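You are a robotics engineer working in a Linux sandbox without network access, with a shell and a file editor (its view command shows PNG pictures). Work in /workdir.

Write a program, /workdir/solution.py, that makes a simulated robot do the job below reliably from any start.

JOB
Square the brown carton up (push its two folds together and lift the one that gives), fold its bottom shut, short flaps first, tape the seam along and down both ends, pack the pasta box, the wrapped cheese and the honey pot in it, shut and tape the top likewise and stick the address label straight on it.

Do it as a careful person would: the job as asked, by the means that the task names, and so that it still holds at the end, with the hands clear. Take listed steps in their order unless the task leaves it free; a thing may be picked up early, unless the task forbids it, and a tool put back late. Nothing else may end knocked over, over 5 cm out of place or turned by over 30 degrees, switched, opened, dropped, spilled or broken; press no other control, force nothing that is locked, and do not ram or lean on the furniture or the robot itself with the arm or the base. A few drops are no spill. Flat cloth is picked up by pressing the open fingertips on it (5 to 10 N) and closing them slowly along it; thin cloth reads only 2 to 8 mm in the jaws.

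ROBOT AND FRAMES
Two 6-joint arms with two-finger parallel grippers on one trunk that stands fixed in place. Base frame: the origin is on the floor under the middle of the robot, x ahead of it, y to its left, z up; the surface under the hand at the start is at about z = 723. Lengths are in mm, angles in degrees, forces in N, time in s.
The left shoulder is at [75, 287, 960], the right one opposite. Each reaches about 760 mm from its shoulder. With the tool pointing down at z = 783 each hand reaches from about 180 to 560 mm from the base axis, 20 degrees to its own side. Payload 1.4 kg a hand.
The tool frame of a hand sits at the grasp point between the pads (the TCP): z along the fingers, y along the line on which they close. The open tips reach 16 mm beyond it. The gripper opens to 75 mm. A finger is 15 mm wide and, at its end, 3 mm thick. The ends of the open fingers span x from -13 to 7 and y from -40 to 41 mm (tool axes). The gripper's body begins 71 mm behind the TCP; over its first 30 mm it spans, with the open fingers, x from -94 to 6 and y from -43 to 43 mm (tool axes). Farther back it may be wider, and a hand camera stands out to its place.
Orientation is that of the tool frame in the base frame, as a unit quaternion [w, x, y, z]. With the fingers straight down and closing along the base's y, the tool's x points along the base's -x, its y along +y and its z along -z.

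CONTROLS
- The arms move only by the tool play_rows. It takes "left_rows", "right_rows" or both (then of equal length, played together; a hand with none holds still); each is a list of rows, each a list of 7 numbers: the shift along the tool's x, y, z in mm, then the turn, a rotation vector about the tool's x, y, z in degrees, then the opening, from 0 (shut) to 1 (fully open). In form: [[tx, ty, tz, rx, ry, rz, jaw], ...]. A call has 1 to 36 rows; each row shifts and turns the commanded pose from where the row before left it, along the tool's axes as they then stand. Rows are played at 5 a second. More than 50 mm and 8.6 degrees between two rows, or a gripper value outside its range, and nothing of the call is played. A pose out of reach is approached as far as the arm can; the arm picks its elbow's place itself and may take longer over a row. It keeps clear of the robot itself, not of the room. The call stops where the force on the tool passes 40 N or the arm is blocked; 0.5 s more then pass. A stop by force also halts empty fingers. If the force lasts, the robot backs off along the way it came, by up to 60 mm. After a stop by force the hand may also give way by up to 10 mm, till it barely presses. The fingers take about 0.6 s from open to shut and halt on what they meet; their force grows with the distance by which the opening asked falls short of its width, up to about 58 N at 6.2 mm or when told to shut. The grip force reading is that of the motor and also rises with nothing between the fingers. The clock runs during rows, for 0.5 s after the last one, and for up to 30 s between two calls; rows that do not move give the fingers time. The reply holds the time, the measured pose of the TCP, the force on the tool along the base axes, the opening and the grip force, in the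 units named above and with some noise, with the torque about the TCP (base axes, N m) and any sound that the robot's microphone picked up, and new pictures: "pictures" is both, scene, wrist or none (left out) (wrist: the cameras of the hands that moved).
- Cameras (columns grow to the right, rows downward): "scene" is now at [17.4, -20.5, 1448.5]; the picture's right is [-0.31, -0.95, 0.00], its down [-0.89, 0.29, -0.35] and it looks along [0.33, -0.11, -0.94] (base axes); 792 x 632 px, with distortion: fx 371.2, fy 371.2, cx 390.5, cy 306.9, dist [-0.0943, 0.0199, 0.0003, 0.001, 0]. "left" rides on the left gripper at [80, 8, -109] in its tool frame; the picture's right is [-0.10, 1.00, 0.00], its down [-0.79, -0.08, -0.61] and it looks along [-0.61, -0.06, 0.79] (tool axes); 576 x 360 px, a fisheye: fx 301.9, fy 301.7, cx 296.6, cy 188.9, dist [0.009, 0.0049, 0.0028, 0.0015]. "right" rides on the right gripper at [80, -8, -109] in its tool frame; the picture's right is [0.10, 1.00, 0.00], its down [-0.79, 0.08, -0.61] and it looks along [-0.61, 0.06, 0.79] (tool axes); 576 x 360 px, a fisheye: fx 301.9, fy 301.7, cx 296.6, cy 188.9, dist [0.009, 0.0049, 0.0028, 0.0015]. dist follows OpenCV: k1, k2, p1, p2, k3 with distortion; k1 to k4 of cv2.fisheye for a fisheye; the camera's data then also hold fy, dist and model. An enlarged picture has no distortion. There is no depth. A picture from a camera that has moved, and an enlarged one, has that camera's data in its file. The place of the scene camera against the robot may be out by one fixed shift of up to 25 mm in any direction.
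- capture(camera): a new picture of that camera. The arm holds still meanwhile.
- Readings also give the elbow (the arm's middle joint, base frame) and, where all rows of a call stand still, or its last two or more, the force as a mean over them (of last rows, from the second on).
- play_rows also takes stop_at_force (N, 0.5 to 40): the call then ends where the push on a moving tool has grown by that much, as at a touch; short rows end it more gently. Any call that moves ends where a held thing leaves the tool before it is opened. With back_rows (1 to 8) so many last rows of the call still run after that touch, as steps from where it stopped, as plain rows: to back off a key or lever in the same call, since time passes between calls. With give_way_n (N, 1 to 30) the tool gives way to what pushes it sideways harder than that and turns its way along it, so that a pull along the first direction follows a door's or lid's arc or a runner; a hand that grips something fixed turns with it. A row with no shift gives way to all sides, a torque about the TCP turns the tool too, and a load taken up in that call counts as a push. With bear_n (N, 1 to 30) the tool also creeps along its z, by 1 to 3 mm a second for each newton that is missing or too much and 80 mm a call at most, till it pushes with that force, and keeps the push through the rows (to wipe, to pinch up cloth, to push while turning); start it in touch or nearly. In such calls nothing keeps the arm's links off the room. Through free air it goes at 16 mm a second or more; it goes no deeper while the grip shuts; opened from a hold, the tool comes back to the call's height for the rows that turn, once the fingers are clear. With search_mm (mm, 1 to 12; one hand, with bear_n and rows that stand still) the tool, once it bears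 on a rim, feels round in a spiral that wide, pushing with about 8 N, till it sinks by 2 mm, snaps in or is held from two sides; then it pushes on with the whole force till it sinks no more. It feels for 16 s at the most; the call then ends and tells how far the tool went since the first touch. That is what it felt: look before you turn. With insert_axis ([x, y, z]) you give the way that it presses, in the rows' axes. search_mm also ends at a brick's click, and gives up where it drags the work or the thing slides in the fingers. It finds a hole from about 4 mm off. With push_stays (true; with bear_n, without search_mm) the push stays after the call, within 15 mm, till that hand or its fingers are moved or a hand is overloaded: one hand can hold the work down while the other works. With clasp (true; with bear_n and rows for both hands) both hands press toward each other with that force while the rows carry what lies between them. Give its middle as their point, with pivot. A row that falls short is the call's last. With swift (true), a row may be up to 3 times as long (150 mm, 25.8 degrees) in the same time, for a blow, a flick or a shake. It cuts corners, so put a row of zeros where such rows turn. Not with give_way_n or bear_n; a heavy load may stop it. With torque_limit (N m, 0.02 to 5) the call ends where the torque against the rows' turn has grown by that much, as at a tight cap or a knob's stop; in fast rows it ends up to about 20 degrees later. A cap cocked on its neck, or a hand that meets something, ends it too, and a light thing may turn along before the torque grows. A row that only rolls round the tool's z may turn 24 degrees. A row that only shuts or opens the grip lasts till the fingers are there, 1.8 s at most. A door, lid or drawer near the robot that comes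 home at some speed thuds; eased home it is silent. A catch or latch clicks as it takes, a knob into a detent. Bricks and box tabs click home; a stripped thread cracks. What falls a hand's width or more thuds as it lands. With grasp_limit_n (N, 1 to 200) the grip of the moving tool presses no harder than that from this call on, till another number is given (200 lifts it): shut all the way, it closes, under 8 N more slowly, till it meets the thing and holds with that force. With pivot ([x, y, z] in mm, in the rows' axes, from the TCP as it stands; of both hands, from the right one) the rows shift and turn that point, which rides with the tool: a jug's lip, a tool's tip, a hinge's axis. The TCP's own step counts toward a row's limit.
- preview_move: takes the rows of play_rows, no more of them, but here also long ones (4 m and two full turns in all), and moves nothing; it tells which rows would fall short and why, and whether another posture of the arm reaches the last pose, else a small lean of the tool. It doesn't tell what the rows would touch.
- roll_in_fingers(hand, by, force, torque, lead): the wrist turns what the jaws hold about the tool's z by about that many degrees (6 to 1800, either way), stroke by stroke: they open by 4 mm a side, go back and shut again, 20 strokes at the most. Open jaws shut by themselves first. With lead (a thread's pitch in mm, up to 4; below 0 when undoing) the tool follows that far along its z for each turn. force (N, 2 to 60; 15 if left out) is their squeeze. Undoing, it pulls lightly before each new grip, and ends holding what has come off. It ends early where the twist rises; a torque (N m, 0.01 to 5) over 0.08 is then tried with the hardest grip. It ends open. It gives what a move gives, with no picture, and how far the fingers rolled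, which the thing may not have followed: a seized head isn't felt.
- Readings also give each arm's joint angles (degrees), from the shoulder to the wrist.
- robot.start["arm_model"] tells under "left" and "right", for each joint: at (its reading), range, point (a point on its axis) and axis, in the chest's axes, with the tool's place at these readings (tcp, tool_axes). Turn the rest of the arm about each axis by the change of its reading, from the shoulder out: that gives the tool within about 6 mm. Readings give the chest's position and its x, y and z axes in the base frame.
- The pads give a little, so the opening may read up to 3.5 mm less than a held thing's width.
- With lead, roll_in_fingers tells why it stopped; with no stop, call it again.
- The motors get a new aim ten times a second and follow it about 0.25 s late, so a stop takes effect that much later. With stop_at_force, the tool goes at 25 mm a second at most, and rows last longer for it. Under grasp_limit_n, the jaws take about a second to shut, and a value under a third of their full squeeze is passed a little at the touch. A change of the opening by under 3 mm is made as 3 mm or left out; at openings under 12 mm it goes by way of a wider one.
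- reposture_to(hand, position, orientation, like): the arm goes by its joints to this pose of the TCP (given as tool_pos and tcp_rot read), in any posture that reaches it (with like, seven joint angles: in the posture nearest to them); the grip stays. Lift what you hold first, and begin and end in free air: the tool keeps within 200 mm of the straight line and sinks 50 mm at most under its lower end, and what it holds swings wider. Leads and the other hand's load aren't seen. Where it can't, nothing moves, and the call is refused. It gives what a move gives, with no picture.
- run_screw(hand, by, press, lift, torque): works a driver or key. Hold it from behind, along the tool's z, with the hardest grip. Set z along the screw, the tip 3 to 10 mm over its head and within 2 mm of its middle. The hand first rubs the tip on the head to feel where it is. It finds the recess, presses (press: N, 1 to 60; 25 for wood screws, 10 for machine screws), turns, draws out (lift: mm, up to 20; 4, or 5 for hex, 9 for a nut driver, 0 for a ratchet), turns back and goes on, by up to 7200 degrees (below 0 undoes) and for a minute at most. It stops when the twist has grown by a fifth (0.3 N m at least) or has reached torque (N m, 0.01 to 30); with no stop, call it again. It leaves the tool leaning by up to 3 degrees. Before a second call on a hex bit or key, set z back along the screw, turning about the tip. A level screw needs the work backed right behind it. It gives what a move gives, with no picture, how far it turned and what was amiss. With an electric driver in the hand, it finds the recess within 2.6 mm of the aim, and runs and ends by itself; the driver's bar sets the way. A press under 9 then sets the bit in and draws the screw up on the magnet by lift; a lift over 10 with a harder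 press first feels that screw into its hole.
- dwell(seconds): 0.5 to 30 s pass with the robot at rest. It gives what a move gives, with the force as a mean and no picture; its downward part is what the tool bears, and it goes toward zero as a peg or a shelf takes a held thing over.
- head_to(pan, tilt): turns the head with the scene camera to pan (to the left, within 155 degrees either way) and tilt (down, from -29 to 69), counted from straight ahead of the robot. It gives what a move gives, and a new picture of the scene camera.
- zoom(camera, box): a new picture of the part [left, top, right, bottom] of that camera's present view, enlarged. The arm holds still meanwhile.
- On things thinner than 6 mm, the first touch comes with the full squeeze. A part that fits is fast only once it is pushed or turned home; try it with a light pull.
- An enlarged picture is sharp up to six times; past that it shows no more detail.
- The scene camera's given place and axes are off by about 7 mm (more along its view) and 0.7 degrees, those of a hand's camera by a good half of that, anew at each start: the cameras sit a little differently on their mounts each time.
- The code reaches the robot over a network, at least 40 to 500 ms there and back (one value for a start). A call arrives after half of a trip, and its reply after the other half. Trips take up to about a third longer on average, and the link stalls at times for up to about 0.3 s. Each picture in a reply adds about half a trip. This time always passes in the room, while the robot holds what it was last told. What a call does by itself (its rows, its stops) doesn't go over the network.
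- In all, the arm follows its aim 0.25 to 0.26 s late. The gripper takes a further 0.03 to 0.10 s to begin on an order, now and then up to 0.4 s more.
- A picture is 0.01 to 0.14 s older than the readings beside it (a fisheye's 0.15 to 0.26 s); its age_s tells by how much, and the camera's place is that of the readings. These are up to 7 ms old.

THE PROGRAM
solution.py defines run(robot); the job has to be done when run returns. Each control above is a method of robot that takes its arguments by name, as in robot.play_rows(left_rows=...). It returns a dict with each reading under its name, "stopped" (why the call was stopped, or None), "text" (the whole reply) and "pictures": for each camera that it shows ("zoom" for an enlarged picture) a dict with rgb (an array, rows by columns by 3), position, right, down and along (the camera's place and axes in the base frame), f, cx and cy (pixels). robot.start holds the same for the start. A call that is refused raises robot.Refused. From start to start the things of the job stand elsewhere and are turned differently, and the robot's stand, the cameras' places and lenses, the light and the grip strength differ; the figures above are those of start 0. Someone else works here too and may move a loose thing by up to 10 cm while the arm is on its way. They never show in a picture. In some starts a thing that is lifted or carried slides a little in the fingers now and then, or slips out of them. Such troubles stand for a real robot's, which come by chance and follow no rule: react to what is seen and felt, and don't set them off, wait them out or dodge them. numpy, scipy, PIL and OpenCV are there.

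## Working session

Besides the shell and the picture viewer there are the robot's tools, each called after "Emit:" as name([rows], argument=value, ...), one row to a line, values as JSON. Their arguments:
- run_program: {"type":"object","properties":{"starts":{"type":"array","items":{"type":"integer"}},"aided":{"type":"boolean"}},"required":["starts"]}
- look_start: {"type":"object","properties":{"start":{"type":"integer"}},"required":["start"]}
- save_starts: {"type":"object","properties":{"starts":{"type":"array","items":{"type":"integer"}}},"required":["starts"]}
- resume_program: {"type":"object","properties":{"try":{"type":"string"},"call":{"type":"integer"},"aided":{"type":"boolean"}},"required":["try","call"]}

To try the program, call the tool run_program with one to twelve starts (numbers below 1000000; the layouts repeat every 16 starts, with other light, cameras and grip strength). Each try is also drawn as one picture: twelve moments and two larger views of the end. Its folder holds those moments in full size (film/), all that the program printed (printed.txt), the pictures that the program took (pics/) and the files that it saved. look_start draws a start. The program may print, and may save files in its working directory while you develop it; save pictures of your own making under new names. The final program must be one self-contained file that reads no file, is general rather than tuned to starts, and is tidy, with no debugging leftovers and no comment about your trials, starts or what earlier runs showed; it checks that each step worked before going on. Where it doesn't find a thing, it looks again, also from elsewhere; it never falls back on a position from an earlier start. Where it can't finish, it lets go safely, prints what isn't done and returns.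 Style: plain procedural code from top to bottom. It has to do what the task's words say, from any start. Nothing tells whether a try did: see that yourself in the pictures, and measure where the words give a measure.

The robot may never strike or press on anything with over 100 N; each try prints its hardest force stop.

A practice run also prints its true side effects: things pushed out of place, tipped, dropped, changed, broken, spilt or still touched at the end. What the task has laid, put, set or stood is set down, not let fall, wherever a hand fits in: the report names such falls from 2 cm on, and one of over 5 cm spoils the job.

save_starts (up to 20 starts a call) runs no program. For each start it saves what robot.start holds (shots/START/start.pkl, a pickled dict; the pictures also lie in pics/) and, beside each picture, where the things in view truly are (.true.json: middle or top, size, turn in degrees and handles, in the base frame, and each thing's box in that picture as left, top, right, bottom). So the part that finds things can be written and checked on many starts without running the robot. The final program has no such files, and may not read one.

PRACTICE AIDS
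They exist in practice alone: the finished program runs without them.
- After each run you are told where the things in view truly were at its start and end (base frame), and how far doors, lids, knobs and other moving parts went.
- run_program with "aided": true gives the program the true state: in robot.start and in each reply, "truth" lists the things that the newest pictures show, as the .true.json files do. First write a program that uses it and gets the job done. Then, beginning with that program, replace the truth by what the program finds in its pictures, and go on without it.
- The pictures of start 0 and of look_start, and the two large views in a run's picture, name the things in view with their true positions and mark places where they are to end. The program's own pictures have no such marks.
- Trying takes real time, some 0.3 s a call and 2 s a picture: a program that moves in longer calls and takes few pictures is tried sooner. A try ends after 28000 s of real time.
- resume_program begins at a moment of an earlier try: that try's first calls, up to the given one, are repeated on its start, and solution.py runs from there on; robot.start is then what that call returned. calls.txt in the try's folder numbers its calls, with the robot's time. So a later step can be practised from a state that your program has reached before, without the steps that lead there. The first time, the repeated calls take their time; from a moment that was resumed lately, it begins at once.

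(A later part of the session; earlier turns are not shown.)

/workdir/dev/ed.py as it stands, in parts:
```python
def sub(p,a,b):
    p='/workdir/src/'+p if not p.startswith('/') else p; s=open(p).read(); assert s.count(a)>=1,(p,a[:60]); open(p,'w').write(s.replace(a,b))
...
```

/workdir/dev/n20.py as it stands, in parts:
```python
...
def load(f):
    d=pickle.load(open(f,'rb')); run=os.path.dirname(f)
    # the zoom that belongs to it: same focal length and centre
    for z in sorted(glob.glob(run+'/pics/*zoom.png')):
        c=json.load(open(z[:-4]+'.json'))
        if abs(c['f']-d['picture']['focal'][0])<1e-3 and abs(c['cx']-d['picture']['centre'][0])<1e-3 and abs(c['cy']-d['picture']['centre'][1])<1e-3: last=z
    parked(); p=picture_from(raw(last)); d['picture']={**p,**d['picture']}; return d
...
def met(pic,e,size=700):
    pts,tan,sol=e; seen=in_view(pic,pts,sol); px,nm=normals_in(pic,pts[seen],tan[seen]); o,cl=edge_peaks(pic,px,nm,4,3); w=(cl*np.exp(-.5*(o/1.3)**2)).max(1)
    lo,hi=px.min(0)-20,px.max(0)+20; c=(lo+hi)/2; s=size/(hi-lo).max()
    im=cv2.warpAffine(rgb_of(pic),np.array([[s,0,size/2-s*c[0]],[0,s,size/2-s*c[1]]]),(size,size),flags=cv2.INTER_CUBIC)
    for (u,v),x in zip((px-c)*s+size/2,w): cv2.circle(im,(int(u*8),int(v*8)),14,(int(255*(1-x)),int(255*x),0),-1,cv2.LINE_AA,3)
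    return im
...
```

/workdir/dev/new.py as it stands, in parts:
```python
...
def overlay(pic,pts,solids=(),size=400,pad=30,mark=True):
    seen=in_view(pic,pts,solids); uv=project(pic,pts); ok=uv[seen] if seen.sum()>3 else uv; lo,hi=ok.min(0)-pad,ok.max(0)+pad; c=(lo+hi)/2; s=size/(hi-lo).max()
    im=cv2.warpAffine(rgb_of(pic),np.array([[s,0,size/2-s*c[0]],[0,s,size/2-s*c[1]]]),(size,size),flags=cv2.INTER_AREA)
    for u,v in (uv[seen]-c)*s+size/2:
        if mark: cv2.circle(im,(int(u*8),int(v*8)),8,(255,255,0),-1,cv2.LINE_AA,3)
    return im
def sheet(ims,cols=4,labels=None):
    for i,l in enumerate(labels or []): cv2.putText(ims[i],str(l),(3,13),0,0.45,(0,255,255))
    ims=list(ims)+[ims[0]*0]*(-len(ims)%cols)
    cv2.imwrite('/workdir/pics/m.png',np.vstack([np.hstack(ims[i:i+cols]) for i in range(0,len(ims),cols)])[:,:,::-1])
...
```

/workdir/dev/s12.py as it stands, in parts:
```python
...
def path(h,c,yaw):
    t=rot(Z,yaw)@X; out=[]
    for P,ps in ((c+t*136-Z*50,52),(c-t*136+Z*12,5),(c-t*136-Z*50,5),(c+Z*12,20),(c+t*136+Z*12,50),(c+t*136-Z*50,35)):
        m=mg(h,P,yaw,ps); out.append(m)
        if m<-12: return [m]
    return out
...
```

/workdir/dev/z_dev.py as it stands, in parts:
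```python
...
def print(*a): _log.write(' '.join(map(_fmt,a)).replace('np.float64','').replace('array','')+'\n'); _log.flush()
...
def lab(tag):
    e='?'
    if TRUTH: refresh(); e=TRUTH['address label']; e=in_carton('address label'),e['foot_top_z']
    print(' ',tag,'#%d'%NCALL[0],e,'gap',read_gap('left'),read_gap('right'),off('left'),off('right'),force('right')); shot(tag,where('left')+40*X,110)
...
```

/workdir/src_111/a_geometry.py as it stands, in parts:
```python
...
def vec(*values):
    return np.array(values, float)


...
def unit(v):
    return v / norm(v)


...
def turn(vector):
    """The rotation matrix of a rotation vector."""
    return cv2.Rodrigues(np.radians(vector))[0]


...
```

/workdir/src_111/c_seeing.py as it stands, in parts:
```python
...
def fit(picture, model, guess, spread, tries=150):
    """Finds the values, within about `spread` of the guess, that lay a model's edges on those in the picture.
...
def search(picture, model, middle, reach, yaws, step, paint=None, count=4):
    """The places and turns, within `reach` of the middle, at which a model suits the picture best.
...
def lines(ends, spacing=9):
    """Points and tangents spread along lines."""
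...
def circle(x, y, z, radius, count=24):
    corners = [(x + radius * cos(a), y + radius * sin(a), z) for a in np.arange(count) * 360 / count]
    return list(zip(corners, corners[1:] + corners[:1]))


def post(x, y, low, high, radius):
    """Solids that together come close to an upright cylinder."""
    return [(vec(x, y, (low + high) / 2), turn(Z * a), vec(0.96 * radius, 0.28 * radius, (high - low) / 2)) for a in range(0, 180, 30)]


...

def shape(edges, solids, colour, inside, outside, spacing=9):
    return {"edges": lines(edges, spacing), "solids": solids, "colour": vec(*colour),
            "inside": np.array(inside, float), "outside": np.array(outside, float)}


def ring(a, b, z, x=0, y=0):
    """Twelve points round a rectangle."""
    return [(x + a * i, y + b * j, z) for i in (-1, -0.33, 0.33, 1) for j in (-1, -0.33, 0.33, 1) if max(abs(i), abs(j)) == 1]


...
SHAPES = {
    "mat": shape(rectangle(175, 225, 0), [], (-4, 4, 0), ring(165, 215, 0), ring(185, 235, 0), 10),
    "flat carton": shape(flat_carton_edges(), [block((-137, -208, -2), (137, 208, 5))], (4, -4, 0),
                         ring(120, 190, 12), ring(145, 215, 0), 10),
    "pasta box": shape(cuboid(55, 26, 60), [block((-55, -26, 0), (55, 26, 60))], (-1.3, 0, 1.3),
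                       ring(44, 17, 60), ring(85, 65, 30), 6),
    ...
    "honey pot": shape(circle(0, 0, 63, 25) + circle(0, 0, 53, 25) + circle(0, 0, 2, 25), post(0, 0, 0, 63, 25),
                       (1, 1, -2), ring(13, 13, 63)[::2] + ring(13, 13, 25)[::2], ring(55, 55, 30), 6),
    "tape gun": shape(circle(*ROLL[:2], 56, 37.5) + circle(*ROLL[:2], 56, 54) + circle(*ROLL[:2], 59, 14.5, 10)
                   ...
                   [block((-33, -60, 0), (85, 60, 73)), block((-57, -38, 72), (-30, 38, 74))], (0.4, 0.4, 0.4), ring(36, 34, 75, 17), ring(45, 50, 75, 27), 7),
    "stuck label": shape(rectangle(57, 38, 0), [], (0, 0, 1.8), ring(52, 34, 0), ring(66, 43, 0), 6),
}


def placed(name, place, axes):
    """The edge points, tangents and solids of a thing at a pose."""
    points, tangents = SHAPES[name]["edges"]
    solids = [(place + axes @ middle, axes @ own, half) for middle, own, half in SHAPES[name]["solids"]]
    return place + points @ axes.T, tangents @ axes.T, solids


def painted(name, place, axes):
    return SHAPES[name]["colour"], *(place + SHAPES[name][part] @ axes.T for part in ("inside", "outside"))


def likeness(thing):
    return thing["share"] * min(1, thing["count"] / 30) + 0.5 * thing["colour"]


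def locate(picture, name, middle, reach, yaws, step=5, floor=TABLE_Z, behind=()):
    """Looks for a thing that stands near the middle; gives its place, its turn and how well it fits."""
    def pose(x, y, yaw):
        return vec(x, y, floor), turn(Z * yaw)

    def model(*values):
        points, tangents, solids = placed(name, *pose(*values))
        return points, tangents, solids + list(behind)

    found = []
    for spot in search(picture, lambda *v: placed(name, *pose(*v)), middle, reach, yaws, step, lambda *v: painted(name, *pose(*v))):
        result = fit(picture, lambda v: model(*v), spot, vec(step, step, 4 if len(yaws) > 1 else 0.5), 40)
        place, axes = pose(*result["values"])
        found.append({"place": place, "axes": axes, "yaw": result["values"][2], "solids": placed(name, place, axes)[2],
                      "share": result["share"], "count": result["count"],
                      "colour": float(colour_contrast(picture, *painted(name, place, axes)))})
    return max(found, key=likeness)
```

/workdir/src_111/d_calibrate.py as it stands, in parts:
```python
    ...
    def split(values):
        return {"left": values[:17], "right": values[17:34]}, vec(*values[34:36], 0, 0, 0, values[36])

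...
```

```bash
cd /workdir && for r in 102_start12 102_start27 104_start32 104_start38 104_start44 109_start67 113_start2 113_start5 113_start8; do echo "== $r"; grep -B4 -A4 -E "^RETRY.*(lost its hold|slid too)|^TR " runs/$r/log.txt | grep -v "^Trouble" | cut -c1-190 | head -34; done
```

```text
== 102_start12
  wall #568 11 -4.0 18 read [66. 24. -0.] true [73. 89. 14.] rip 15 1 | [426.  27. 776.] yaw 14 88 B 90 90 90 90 T 98 90 90 90
  inhand -9.0 0.06 21.3 ('true', ([44.3, -0.9, -4.6]), ([-68.9,  16.6,  63. ]))
  wall #577 14 -42.0 18 read [ 76.  -2. -58.] true [133.  54. -47.] rip 15 1 | [426.  27. 776.] yaw 14 88 B 90 90 90 90 T 98 90 90 90
  TEXT 578 stopped in row 4 (right hand): the held thing left the tool; the commanded pose is now the measured one
RETRY tape_seam 579 the right hand has lost its hold
  fail #580 | [426.  27. 776.] yaw 14 wall 88 B 90 90 90 90 T 98 90 90 90
  carton #587 [428.  26. 776.] yaw 14 sh -1 [92. 92. 90. 90.] 0.67 0.67 c1.00 | [426.  27. 776.] yaw 14 wall 88 B 90 90 90 90 T 98 88 53 53
  tape -6 -5 -9 -10 -25 -26 -25 -24 -18 -13 -11 3 -1 1 1 -0 1 -1 1 4 15 14 11 13
== 102_start27
  saw tape gu 0 [ 305. -258.] 4 err [-5. -5.] -0 0.74 0.60 76
     shift [-1.7 -1.6  0. ]
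  inhand 2.8 0.34 21.8 ('true', ([ 30.5,   1.9, -21. ]), ([-80.7,  18.9,  46.6]))
  TEXT 717 stopped in row 14 (right hand): the held thing left the tool; the commanded pose is now the measured one
RETRY tape_seam 718 the right hand has lost its hold
  fail #719 | [514.  50. 854.] yaw 14 wall 90 B 103 100 91 91 T -0 -0 1 1
  carton #725 [513.  46. 855.] yaw 14 sh 0 [92. 92. 90. 90.] 0.72 0.72 c1.00 | [514.  50. 854.] yaw 14 wall 90 B 103 100 91 91 T -0 -0 1 1
  tape 38 38 39 38 37 39 39 39 39 39 39 39 1 1 0 -1 -1 -1 -0 -1 -0 -1 -0 -2
== 104_start32
  carton #465 [395. -35. 855.] yaw 8 sh 1 [92. 90. 55. 52.] 0.77 0.77 c1.00 | [391. -34. 854.] yaw 8 wall 90 B 102 101 54 54 T 0 1 -0 2
  hold #469 [-6.  4. -8.] [-1.  3. 22.] 43.9 | [390. -33. 854.] yaw 8 wall 90 B 102 105 90 91 T 0 1 1 2
  track 0.68 84 [ 0.4 -0.4  0. ] -0.4 | [396. -35. 855.] 8 [390. -33. 854.] yaw 8
  inhand 36.0 0.39 21.4 ('true', ([50.8,  0.9, -7.4]), ([-66.8,  10.7,  67.1]))
RETRY tape_seam 475 the tape gun has slid too far in the fingers
  fail #476 | [391. -34. 854.] yaw 8 wall 90 B 102 105 90 91 T 0 1 0 2
  TEXT 486 right hand out of reach, approached as far as the arm can: row 1 (row 1: the arm would meet the robot's body; short by 5.0 mm and 1.0 degrees)
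  TEXT 487 right hand out of reach, approached as far as the arm can: row 1 (row 1: the arm would meet the robot's body; short by 8.0 mm and 2.0 degrees)
--
  TEXT 755 the left forearm leant on something, up to 28 N
  down [ 1.  0. -1.]
  grip #757 52.4 [-0. -0. -2.] 7.7 | [403. -20. 776.] yaw 10 wall 90 B 99 90 90 90 T 1 -1 -23 -27
  TEXT 758 stopped in row 6 (left hand): the held thing left the tool; the commanded pose is now the measured one
RETRY pack 759 the left hand has lost its hold
  fail #760 | [403. -20. 776.] yaw 10 wall 90 B 99 90 90 90 T 1 -1 -23 -27
  carton #766 [408. -22. 776.] yaw 9 sh -0 [ -2.  -1. -22. -31.] 0.78 0.78 c1.00 | [403. -20. 776.] yaw 10 wall 90 B 99 90 90 90 T 1 -1 -23 -27
  carton #767 [408. -22. 776.] yaw 10 sh -0 [ -2.  -1. -23. -30.] 0.78 0.78 c1.00 | [403. -20. 776.] yaw 10 wall 90 B 99 90 90 90 T 1 -1 -23 -27
--
  saw tape gu 0 [ 272. -439.] 0 err [ 5. -3.] 1 0.59 0.75 80
     shift [-1.4 -0.2  0. ]
  inhand 1.0 0.57 21.8 ('true', ([ 38.2,   2.3, -25.7]), ([-81.3,  16.4,  47. ]))
  TEXT 924 stopped in row 7 (right hand): the held thing left the tool; the commanded pose is now the measured one
RETRY tape_seam 925 the right hand has lost its hold
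  fail #926 | [403. -20. 776.] yaw 10 wall 90 B 90 90 90 90 T 99 88 53 52
  carton #932 [407. -21. 776.] yaw 10 sh 0 [87. 96. 54. 50.] 0.76 0.76 c1.00 | [403. -20. 776.] yaw 10 wall 90 B 90 90 90 90 T 99 88 53 52
  saw tape gu 1 [ 281. -459.] 5 err [ 5. -2.] 1 0.85 0.76 118
== 104_start38
  cut #266 44 read [-117.    5.  -34.] true [-138.   10.  -45.] rip 18 0 | [518.  48. 854.] yaw 13 90 B 98 100 91 91 T 3 -0 -0 2
  TEXT 267 heard: snap
  cut #268 38 read [-118.    6.  -34.] true [-138.   10.  -43.] rip 18 1 | [518.  48. 854.] yaw 13 90 B 98 100 91 91 T 3 -0 -0 2
  TEXT 274 heard: thud | stopped in row 8 (right hand): the held thing left the tool; the commanded pose is now the measured one
RETRY tape_seam 275 the right hand has lost its hold
  fail #276 | [511.  58. 854.] yaw 13 wall 90 B 98 100 91 91 T 3 0 2 1
  carton #282 [516.  66. 855.] yaw 8 sh -0 [92. 92. 90. 90.] 0.68 0.68 c1.00 | [511.  58. 854.] yaw 13 wall 90 B 98 100 91 91 T 3 0 2 1
  tape 43 44 44 44 43 44 44 44 44 44 40 40 45 45 43 42 41 42 31 -1 -2 -0 -1 -0
== 104_start44
  saw tape gu 0 [ 393. -342.] -1 err [-2. -3.] -1 0.66 0.72 79
     shift [0.3 2.  0. ]
  inhand 0.5 0.42 22.0 ('true', ([ 30.5,   7.6, -21.9]), ([-81.2,  16.5,  46.9]))
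  inhand 27.5 0.11 21.2 ('true', ([55.6,  5.8, -5.6]), ([-76.8,  17.5,  52.6]))
RETRY tape_seam 192 the tape gun has slid too far in the fingers
  fail #193 | [423.  20. 854.] yaw 12 wall 88 B 98 98 53 54 T -0 0 0 2
  down [3. 0. 2.] [ 0. -1.  8.]
  carton #206 [422.  17. 855.] yaw 12 sh 3 [96. 95. 54. 52.] 0.79 0.79 c1.00 | [423.  20. 854.] yaw 12 wall 88 B 98 98 53 54 T -0 0 0 2
== 109_start67
  down [-0. -0. -2.]
  grip #474 51.4 [ 1. -1. -1.] 16.6 | [421.  30. 776.] yaw 15 wall 88 B 90 90 90 90 T -2 -1 -29 -26
  held lifted #477 in hand [ 7.  6. 15.] model [11.  0.  9.] tilt 0 [-1. -0. -1.] 51.4 ('true', ([-117., -402.,   54.]), -7, 0)
  TEXT 478 heard: thud | stopped in row 14 (right hand): the held thing left the tool; the commanded pose is now the measured one
RETRY pack 479 the right hand has lost its hold
  fail #480 [ 3.  2. -2.] [0. 0. 0.] [ 0. -0. -0.] [-0. -0. -1.] | [421.  30. 776.] yaw 15 wall 88 B 90 90 90 90 T -2 -1 -29 -26
  carton #487 [421.  26. 776.] yaw 14 sh -2 [ -1.  -3. -28. -29.] 0.83 0.83 c1.00 | [421.  30. 776.] yaw 15 wall 88 B 90 90 90 90 T -2 -1 -29 -26
  carton #488 [421.  26. 776.] yaw 14 sh -2 [ -1.  -3. -28. -29.] 0.84 0.84 c1.00 | [421.  30. 776.] yaw 15 wall 88 B 90 90 90 90 T -2 -1 -29 -26
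== 113_start2
  saw tape gu 0 [ 424. -309.] 0 err [-1.  0.] 1 0.78 0.60 81
     shift [-2.2 -1.   0. ]
  inhand 1.3 0.39 21.8 ('true', ([ 33.7,  -0.5, -23.5]), ([-81.3,  16.8,  46.8]))
  TEXT 161 stopped in row 8 (right hand): the held thing left the tool; the commanded pose is now the measured one
TR tape gun the right hand has lost its hold
MARK probe 178 t 324 00:46
END
== 113_start5
     shift [-1.1 -5.1  0. ]
  down [ 0. -0.  0.]
  grip #108 50.1 [-0. -0. -1.] 5.5 | [376. -49. 730.] yaw -68 wall 2 B 0 -0 0 0 T 0 -0 0 0
  TEXT 109 stopped in row 11 (left hand): the held thing left the tool; the commanded pose is now the measured one
TR wrapped cheese the left hand has lost its hold
  saw honey p 1 [ 277. -487.] 0 err [-3. -6.] -0 0.60 0.66 52
  grasp honey pot 0 46 0 9.0
  saw honey p 0 [ 279. -486.] 0 err [-1. -5.] -0 0.63 0.22 50
     shift [2.2 0.9 0. ]
== 113_start8
     shift [-0.4  0.1  0. ]
  down [ 1. -1.  0.]
  grip #79 51.3 [ 1.  0. -1.] 12.1 | [505.  35. 730.] yaw -90 wall 2 B 0 -0 0 0 T 0 -0 0 0
  TEXT 80 stopped in row 10 (left hand): the held thing left the tool; the commanded pose is now the measured one
TR pasta box the left hand has lost its hold
  saw wrapped 1 [424. 321.] 5 err [10. -4.] -0 0.64 0.97 82
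  grasp wrapped cheese 4.7 10 0 42.8
  saw wrapped 0 [424. 321.] 5 err [10. -4.] -0 0.64 0.90 82
     shift [-0.4 -0.2  0. ]
```

```bash
cd /workdir && cat > dev/n90.py <<'E'
exec(open('/workdir/dev/n20.py').read().split("if __name__")[0])
ims=[];lab=[]
for f in sorted(glob.glob('/workdir/runs/113_start*/d*_fallenhon110.pkl')):
    d=load(f); e=d['truth']['honey pot']; print(f.split('/')[3],{k:v for k,v in e.items() if k not in('name','box')})
    P=vec(*e['centre']); pts=P+np.array([(x,y,z) for x in(-40,40) for y in(-40,40) for z in(-30,30)])
    ims.append(overlay(d['picture'],pts,size=330,pad=5,mark=False)); lab.append(f.split('/')[3])
sheet(ims,4,lab)
E
python3 dev/n90.py | cut -c1-260
```

```text
113_start0 {'centre': [234.0, -521.0, 751.0], 'size': [52.0, 52.0, 63.0], 'yaw': -88.0, 'tilt': 0, 'foot_top_z': [720.0, 783.0]}
113_start1 {'centre': [297.0, -553.0, 751.0], 'size': [52.0, 52.0, 63.0], 'yaw': 123.0, 'tilt': 0, 'foot_top_z': [720.0, 783.0]}
113_start10 {'centre': [427.0, -454.0, 746.0], 'size': [52.0, 52.0, 63.0], 'yaw': 124.0, 'tilt': 90, 'foot_top_z': [709.0, 783.0]}
113_start12 {'centre': [506.0, -474.0, 751.0], 'size': [52.0, 52.0, 63.0], 'yaw': -102.0, 'tilt': 0, 'foot_top_z': [720.0, 783.0]}
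113_start15 {'centre': [470.0, -454.0, 746.0], 'size': [52.0, 52.0, 63.0], 'yaw': 66.0, 'tilt': 90, 'foot_top_z': [712.0, 780.0]}
113_start2 {'centre': [478.0, -386.0, 746.0], 'size': [52.0, 52.0, 63.0], 'yaw': 120.0, 'tilt': 90, 'foot_top_z': [719.0, 773.0]}
113_start3 {'centre': [466.0, -422.0, 751.0], 'size': [52.0, 52.0, 63.0], 'yaw': 180.0, 'tilt': 0, 'foot_top_z': [720.0, 783.0]}
113_start4 {'centre': [438.0, -542.0, 746.0], 'size': [52.0, 52.0, 63.0], 'yaw': -70.0, 'tilt': 90, 'foot_top_z': [710.0, 782.0]}
113_start5 {'centre': [318.0, -467.0, 746.0], 'size': [52.0, 52.0, 63.0], 'yaw': 129.0, 'tilt': 90, 'foot_top_z': [709.0, 783.0]}
113_start7 {'centre': [361.0, -451.0, 751.0], 'size': [52.0, 52.0, 63.0], 'yaw': 45.0, 'tilt': 0, 'foot_top_z': [720.0, 783.0]}
113_start8 {'centre': [404.0, -470.0, 751.0], 'size': [52.0, 52.0, 63.0], 'yaw': 43.0, 'tilt': 0, 'foot_top_z': [720.0, 783.0]}
```

View /workdir/pics/m.png

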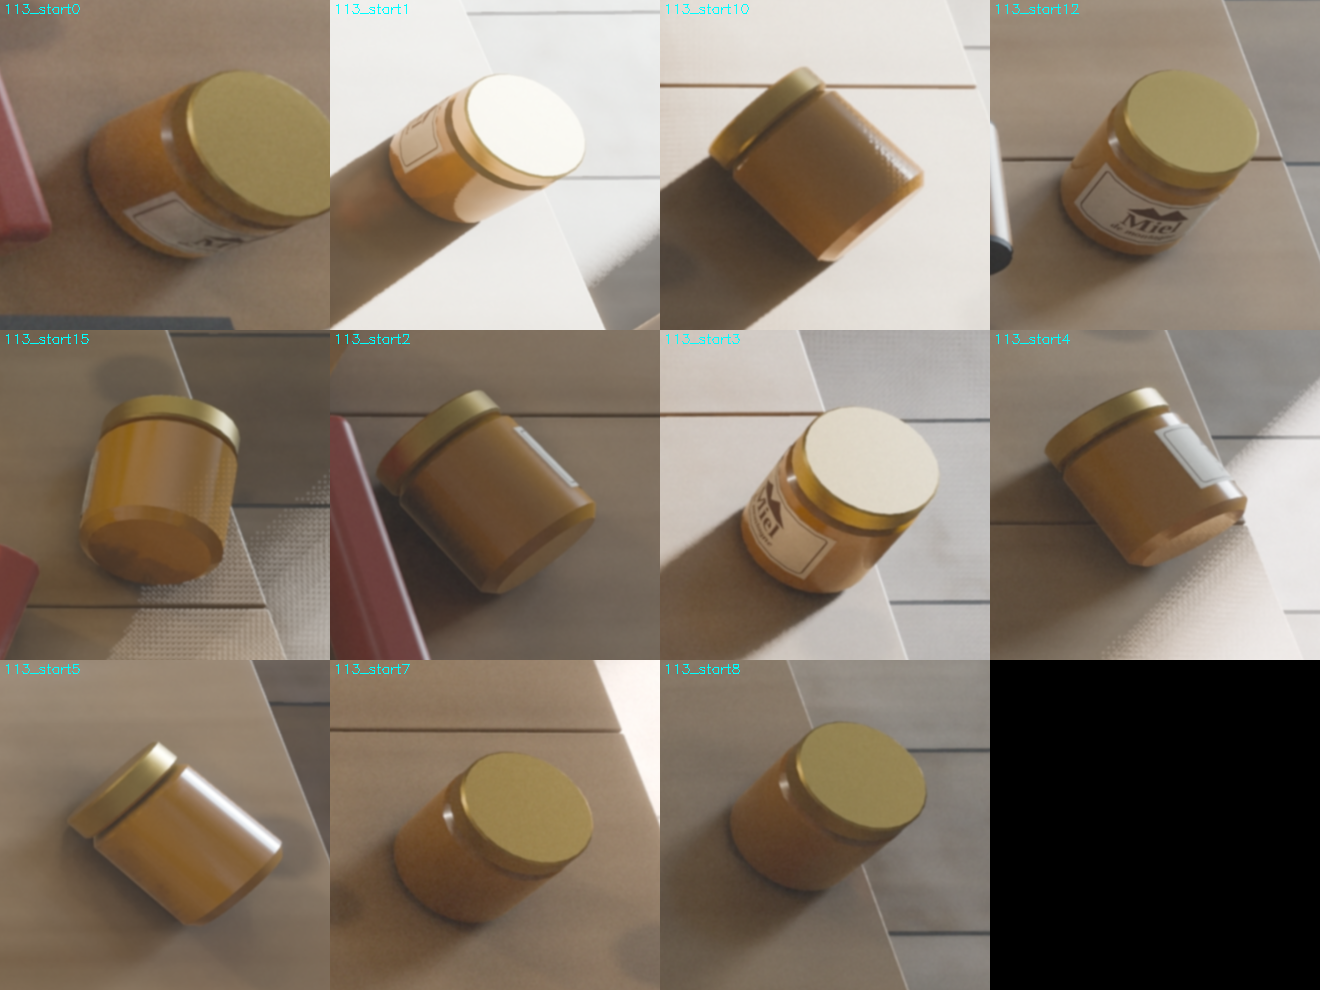

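```bash
cd /workdir && cat dev/ed.py && python3 - <<'E'
exec(open('dev/ed.py').read())
sub('c_seeing','''def shape(edges, solids, colour, inside, outside, spacing=9):
    return {"edges": lines(edges, spacing), "solids": solids, "colour": vec(*colour),
            "inside": np.array(inside, float), "outside": np.array(outside, float)}
''','''def shape(edges, solids, colour, inside, outside, spacing=9, barrels=()):
    """A thing's looks. The points inside have more of the colour than those outside; a barrel is two ends and a radius."""
    return {"edges": lines(edges, spacing), "solids": solids, "colour": vec(*colour),
            "inside": np.array(inside, float), "outside": np.array(outside, float), "barrels": barrels}


def tumbled(looks, place, axes, inside, outside):
    """The looks of a thing that rests on another side."""
    return {"edges": (place + looks["edges"][0] @ axes.T, looks["edges"][1] @ axes.T), "colour": looks["colour"],
            "solids": [(place + axes @ middle, axes @ own, half) for middle, own, half in looks["solids"]],
            "barrels": [(place + axes @ a, place + axes @ b, radius) for a, b, radius in looks["barrels"]],
            "inside": np.array(inside, float), "outside": np.array(outside, float)}
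''')
sub('c_seeing','''ring(55, 55, 30), 6),''','''ring(55, 55, 30), 6, [(3 * Z, 48 * Z, 26)]),''')
sub('c_seeing','''ring(66, 43, 0), 6),
}
''','''ring(66, 43, 0), 6),
}
SHAPES["lying pot"] = tumbled(SHAPES["honey pot"], vec(-31.5, 0, 26), turn(Y * 90), ring(22, 14, 26), ring(62, 50, 26))
''')
sub('c_seeing','''def placed(name, place, axes):
    """The edge points, tangents and solids of a thing at a pose."""
    points, tangents = SHAPES[name]["edges"]
''','''def placed(name, place, axes, eye=None):
    """The edge points, tangents and solids of a thing at a pose; given an eye, also the flanks of its barrels."""
    points, tangents = SHAPES[name]["edges"]
    for a, b, radius in SHAPES[name]["barrels"] if eye is not None else ():
        aside = radius * unit(np.cross(b - a, (eye - place) @ axes - a))
        flanks = lines([(a + aside, b + aside), (a - aside, b - aside)], 6)
        points, tangents = np.vstack([points, flanks[0]]), np.vstack([tangents, flanks[1]])
''')
sub('c_seeing','''        points, tangents, solids = placed(name, *pose(*values))
        return points, tangents, solids + list(behind)

    found = []
    for spot in search(picture, lambda *v: placed(name, *pose(*v)), middle, reach, yaws, step, lambda *v: painted(name, *pose(*v))):
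''','''        points, tangents, solids = placed(name, *pose(*values), picture["eye"])
        return points, tangents, solids + list(behind)

    found = []
    for spot in search(picture, lambda *v: placed(name, *pose(*v), picture["eye"]), middle, reach, yaws, step, lambda *v: painted(name, *pose(*v))):
''')
sub('c_seeing','''found.append({"place": place, "axes": axes,''','''found.append({"shape": name, "place": place, "axes": axes,''')
E
cat > dev/n91.py <<'E'
exec(open('/workdir/dev/n20.py').read().split("if __name__")[0])
ims=[];lab=[]
for f in sorted(glob.glob('/workdir/runs/113_start*/d*_fallenhon110.pkl')):
    d=load(f); w=load(glob.glob(os.path.dirname(f)+'/d*_fallenhon400.pkl')[0]); e=d['truth']['honey pot']; P=vec(*e['centre']); out=[]
    for form,yaws in(('honey pot',[0]),('lying pot',np.arange(-180,180,10))):
        t0=time.time(); r=locate(w['picture'],form,d['mat']+vec(-50,-440,0),vec(220,200),yaws,6); t0=time.time()-t0
        t=locate(d['picture'],form,r['place'],9,r['yaw']+np.arange(-6,7,3) if len(yaws)>1 else [0],3)
        b=locate(d['picture'],form,r['place'],9,180+r['yaw']+np.arange(-6,7,3) if len(yaws)>1 else [0],3)
        out.append('%s %s y%.0f rough %.2f fine %.2f+%.2f=%.2f rev %.2f (%.1fs)'%(form,(t['place']-P)[:2].round(),t['yaw'],likeness(r),t['share'],t['colour'],likeness(t),likeness(b),t0))
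        if (e['tilt']>45)==(form=='lying pot'): ims.append(met(d['picture'],placed(form,t['place'],t['axes'],d['picture']['eye']),330)); lab.append(f.split('/')[3])
    print(f.split('/')[3][4:],e['tilt'],' | '.join(out))
sheet(ims,4,lab)
E
python3 dev/n91.py | cut -c1-260
```

```text
def sub(p,a,b):
    p='/workdir/src/'+p if not p.startswith('/') else p; s=open(p).read(); assert s.count(a)>=1,(p,a[:60]); open(p,'w').write(s.replace(a,b))
def between(p,a,b,new):
    p='/workdir/src/'+p if not p.startswith('/') else p; s=open(p).read(); i=s.index(a); j=s.index(b,i) if b else len(s); open(p,'w').write(s[:i]+new+s[j:])Traceback (most recent call last):
  File "<stdin>", line 2, in <module>
  File "<string>", line 2, in sub
FileNotFoundError: [Errno 2] No such file or directory: '/workdir/src/c_seeing'
Traceback (most recent call last):
  File "/workdir/dev/n91.py", line 10, in <module>
    if (e['tilt']>45)==(form=='lying pot'): ims.append(met(d['picture'],placed(form,t['place'],t['axes'],d['picture']['eye']),330)); lab.append(f.split('/')[3])
                                                                        ~~~~~~^^^^^^^^^^^^^^^^^^^^^^^^^^^^^^^^^^^^^^^^^^^^^^^
TypeError: placed() takes 3 positional arguments but 4 were given
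```

View /workdir/pics/m.png

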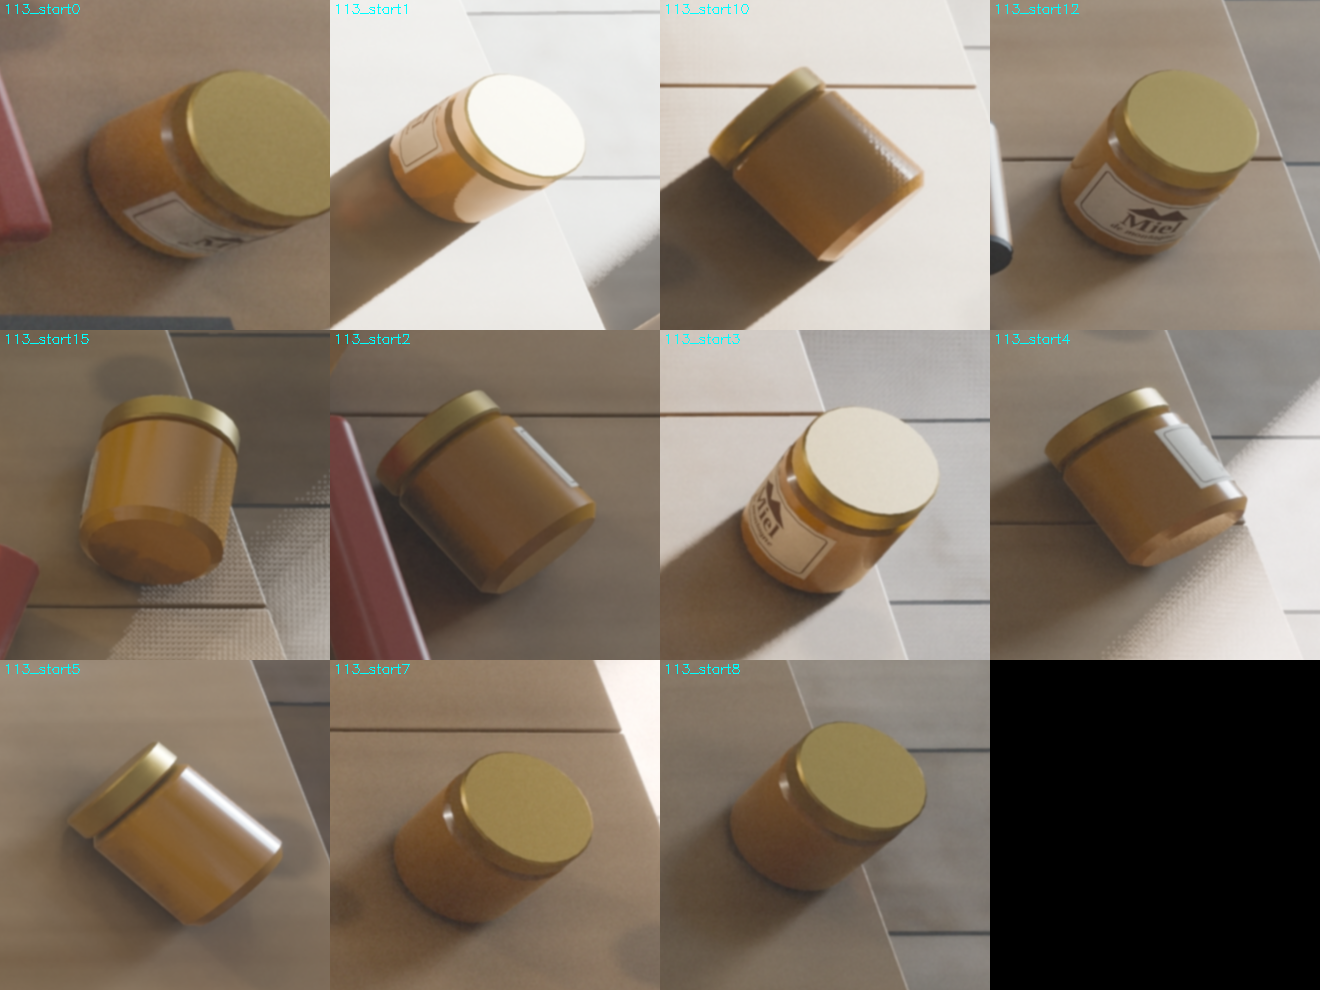

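```bash
cd /workdir && cp -r src src_113 && sed -i "s#p='/workdir/src/'+p if not#p='/workdir/src/'+p+'.py'*(not p.endswith('.py')) if not#" dev/ed.py && python3 - <<'E'
exec(open('dev/ed.py').read())
sub('c_seeing','''def shape(edges, solids, colour, inside, outside, spacing=9):
    return {"edges": lines(edges, spacing), "solids": solids, "colour": vec(*colour),
            "inside": np.array(inside, float), "outside": np.array(outside, float)}
''','''def shape(edges, solids, colour, inside, outside, spacing=9, barrels=()):
    """A thing's looks. The points inside have more of the colour than those outside; a barrel is two ends and a radius."""
    return {"edges": lines(edges, spacing), "solids": solids, "colour": vec(*colour),
            "inside": np.array(inside, float), "outside": np.array(outside, float), "barrels": barrels}


def tumbled(looks, place, axes, inside, outside):
    """The looks of a thing that rests on another side."""
    return {"edges": (place + looks["edges"][0] @ axes.T, looks["edges"][1] @ axes.T), "colour": looks["colour"],
            "solids": [(place + axes @ middle, axes @ own, half) for middle, own, half in looks["solids"]],
            "barrels": [(place + axes @ a, place + axes @ b, radius) for a, b, radius in looks["barrels"]],
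            "inside": np.array(inside, float), "outside": np.array(outside, float)}
''')
sub('c_seeing','''ring(55, 55, 30), 6),''','''ring(55, 55, 30), 6, [(3 * Z, 48 * Z, 26)]),''')
sub('c_seeing','''ring(66, 43, 0), 6),
}
''','''ring(66, 43, 0), 6),
}
SHAPES["lying pot"] = tumbled(SHAPES["honey pot"], vec(-31.5, 0, 26), turn(Y * 90), ring(22, 14, 26), ring(62, 50, 26))
''')
sub('c_seeing','''def placed(name, place, axes):
    """The edge points, tangents and solids of a thing at a pose."""
    points, tangents = SHAPES[name]["edges"]
''','''def placed(name, place, axes, eye=None):
    """The edge points, tangents and solids of a thing at a pose; given an eye, also the flanks of its barrels."""
    points, tangents = SHAPES[name]["edges"]
    for a, b, radius in SHAPES[name]["barrels"] if eye is not None else ():
        aside = radius * unit(np.cross(b - a, (eye - place) @ axes - a))
        flanks = lines([(a + aside, b + aside), (a - aside, b - aside)], 6)
        points, tangents = np.vstack([points, flanks[0]]), np.vstack([tangents, flanks[1]])
''')
sub('c_seeing','''        points, tangents, solids = placed(name, *pose(*values))
        return points, tangents, solids + list(behind)

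    found = []
    for spot in search(picture, lambda *v: placed(name, *pose(*v)), middle, reach, yaws, step, lambda *v: painted(name, *pose(*v))):
''','''        points, tangents, solids = placed(name, *pose(*values), picture["eye"])
        return points, tangents, solids + list(behind)

    found = []
    for spot in search(picture, lambda *v: placed(name, *pose(*v), picture["eye"]), middle, reach, yaws, step, lambda *v: painted(name, *pose(*v))):
''')
sub('c_seeing','''found.append({"place": place, "axes": axes,''','''found.append({"shape": name, "place": place, "axes": axes,''')
E
python3 dev/n91.py | cut -c1-260
```

```text
start0 0 honey pot [ 0. -3.] y0 rough 1.10 fine 0.66+0.76=1.05 rev 1.05 (0.1s) | lying pot [  5. -15.] y-70 rough 0.89 fine 0.42+0.77=0.81 rev 0.69 (1.0s)
start1 0 honey pot [ 8. -1.] y-0 rough 0.79 fine 0.67+0.25=0.80 rev 0.80 (0.1s) | lying pot [-19.  47.] y-59 rough 0.71 fine 0.24+0.80=0.64 rev 0.60 (1.1s)
start10 90 honey pot [-21.  20.] y0 rough 0.80 fine 0.27+0.80=0.68 rev 0.68 (0.1s) | lying pot [-0.  0.] y35 rough 1.08 fine 0.54+0.88=0.98 rev 0.85 (1.0s)
start12 0 honey pot [-0. -3.] y0 rough 1.16 fine 0.65+0.71=1.00 rev 1.00 (0.1s) | lying pot [ 12. -15.] y134 rough 0.93 fine 0.36+0.82=0.77 rev 0.88 (1.1s)
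start15 90 honey pot [-5. 13.] y-0 rough 0.69 fine 0.16+0.86=0.59 rev 0.59 (0.1s) | lying pot [ 2. -2.] y-25 rough 1.22 fine 0.51+0.95=0.98 rev 0.90 (1.1s)
start2 90 honey pot [-14.  13.] y0 rough 0.66 fine 0.22+0.58=0.51 rev 0.51 (0.1s) | lying pot [1. 0.] y31 rough 0.95 fine 0.52+0.70=0.87 rev 0.71 (1.0s)
start3 0 honey pot [-4. -6.] y-0 rough 0.97 fine 0.71+0.31=0.86 rev 0.86 (0.1s) | lying pot [  2. -12.] y135 rough 0.91 fine 0.49+0.45=0.72 rev 0.73 (1.1s)
start4 90 honey pot [-14.  24.] y0 rough 0.67 fine 0.20+0.70=0.55 rev 0.55 (0.1s) | lying pot [ 9. -2.] y20 rough 1.09 fine 0.55+0.91=1.01 rev 0.84 (1.1s)
start5 90 honey pot [-24.  12.] y0 rough 0.74 fine 0.23+0.80=0.63 rev 0.63 (0.1s) | lying pot [-5. -7.] y39 rough 1.12 fine 0.58+0.88=1.02 rev 0.91 (1.0s)
start7 0 honey pot [-6.  1.] y0 rough 1.00 fine 0.67+0.61=0.98 rev 0.98 (0.1s) | lying pot [  2. -10.] y-53 rough 0.85 fine 0.41+0.70=0.76 rev 0.75 (1.1s)
start8 0 honey pot [ 8. -6.] y-0 rough 1.19 fine 0.70+0.76=1.09 rev 1.09 (0.1s) | lying pot [ 12. -10.] y126 rough 0.99 fine 0.41+0.74=0.77 rev 0.80 (1.1s)
```

View /workdir/pics/m.png

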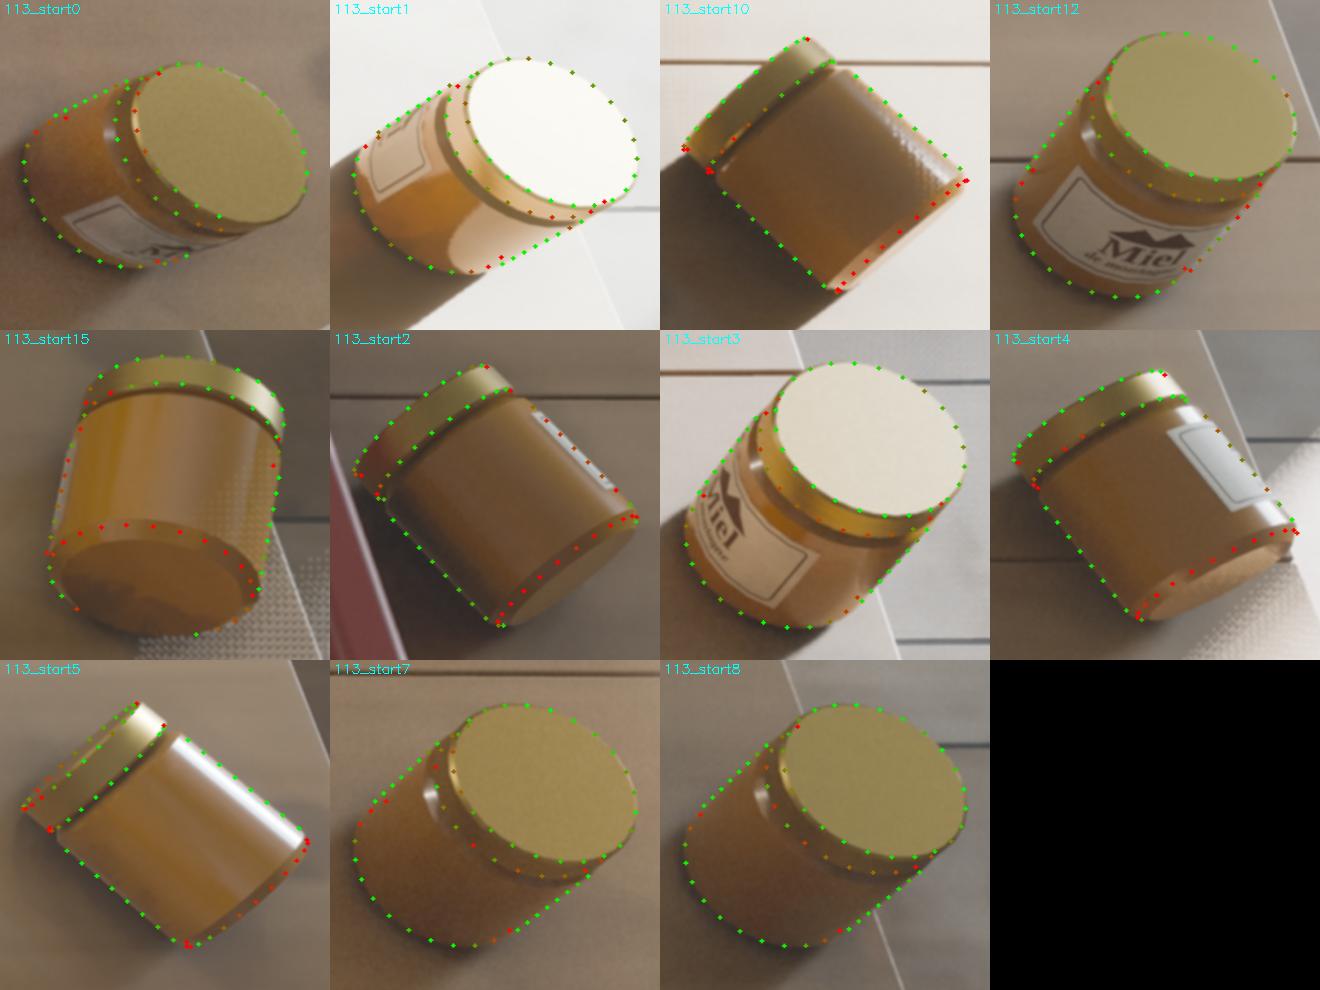

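```bash
cd /workdir && cat > dev/n92.py <<'E'
exec(open('/workdir/dev/n20.py').read().split("if __name__")[0])
D=[]
for f in sorted(glob.glob('/workdir/runs/113_start*/d*_fallenhon110.pkl')):
    d=load(f); e=d['truth']['honey pot']; form='lying pot' if e['tilt']>45 else 'honey pot'
    t=locate(d['picture'],form,vec(*e['centre']),15,np.arange(-180,180,10) if e['tilt']>45 else [0],3); D.append((d['picture'],t))
def setup(p):
    top,rl,lid,sh,rb,ch,rf=p
    SHAPES['honey pot']=shape(circle(0,0,top,rl)+circle(0,0,lid,rl)+circle(0,0,ch,rb)+circle(0,0,0,rf),post(0,0,2,top,min(rl,rb)),(1,1,-2),ring(13,13,63)[::2]+ring(13,13,25)[::2],ring(55,55,30),6,[(ch*Z,sh*Z,rb)])
    SHAPES['lying pot']=tumbled(SHAPES['honey pot'],vec(-31.5,0,26),turn(Y*90),ring(22,14,26),ring(62,50,26))
def score(p):
    setup(p); s=[]
    for pic,t in D:
        r=fit(pic,lambda v:placed(t['shape'],vec(v[0],v[1],720),turn(Z*v[2]),pic['eye']),vec(*t['place'][:2],t['yaw']),vec(2,2,2 if t['shape']=='lying pot' else .5),10); s.append(r['share'])
    return np.mean(s),np.array(s)
p=vec(63,25,53,48,26,4,22); best=score(p)[0]; print(p,best)
for step in (1,0.5,0.5):
    for k in (0,1,2,4,5,6):
        for sgn in(1,-1):
            while True:
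                q=p.copy(); q[k]+=sgn*step; s=score(q)[0]
                if s>best+0.002: p,best=q,s
                else: break
    print(p,'%.3f'%best)
print((score(p)[1]*100).round())
E
python3 dev/n92.py | cut -c1-260
```

```text
[63. 25. 53. 48. 26.  4. 22.] 0.6896708424158157
[63. 25. 52. 48. 26.  4. 21.] 0.701
[63. 25. 52. 48. 26.  4. 21.] 0.701
[63. 25. 52. 48. 26.  4. 21.] 0.701
[71. 77. 59. 75. 54. 67. 83. 65. 68. 74. 78.]
```

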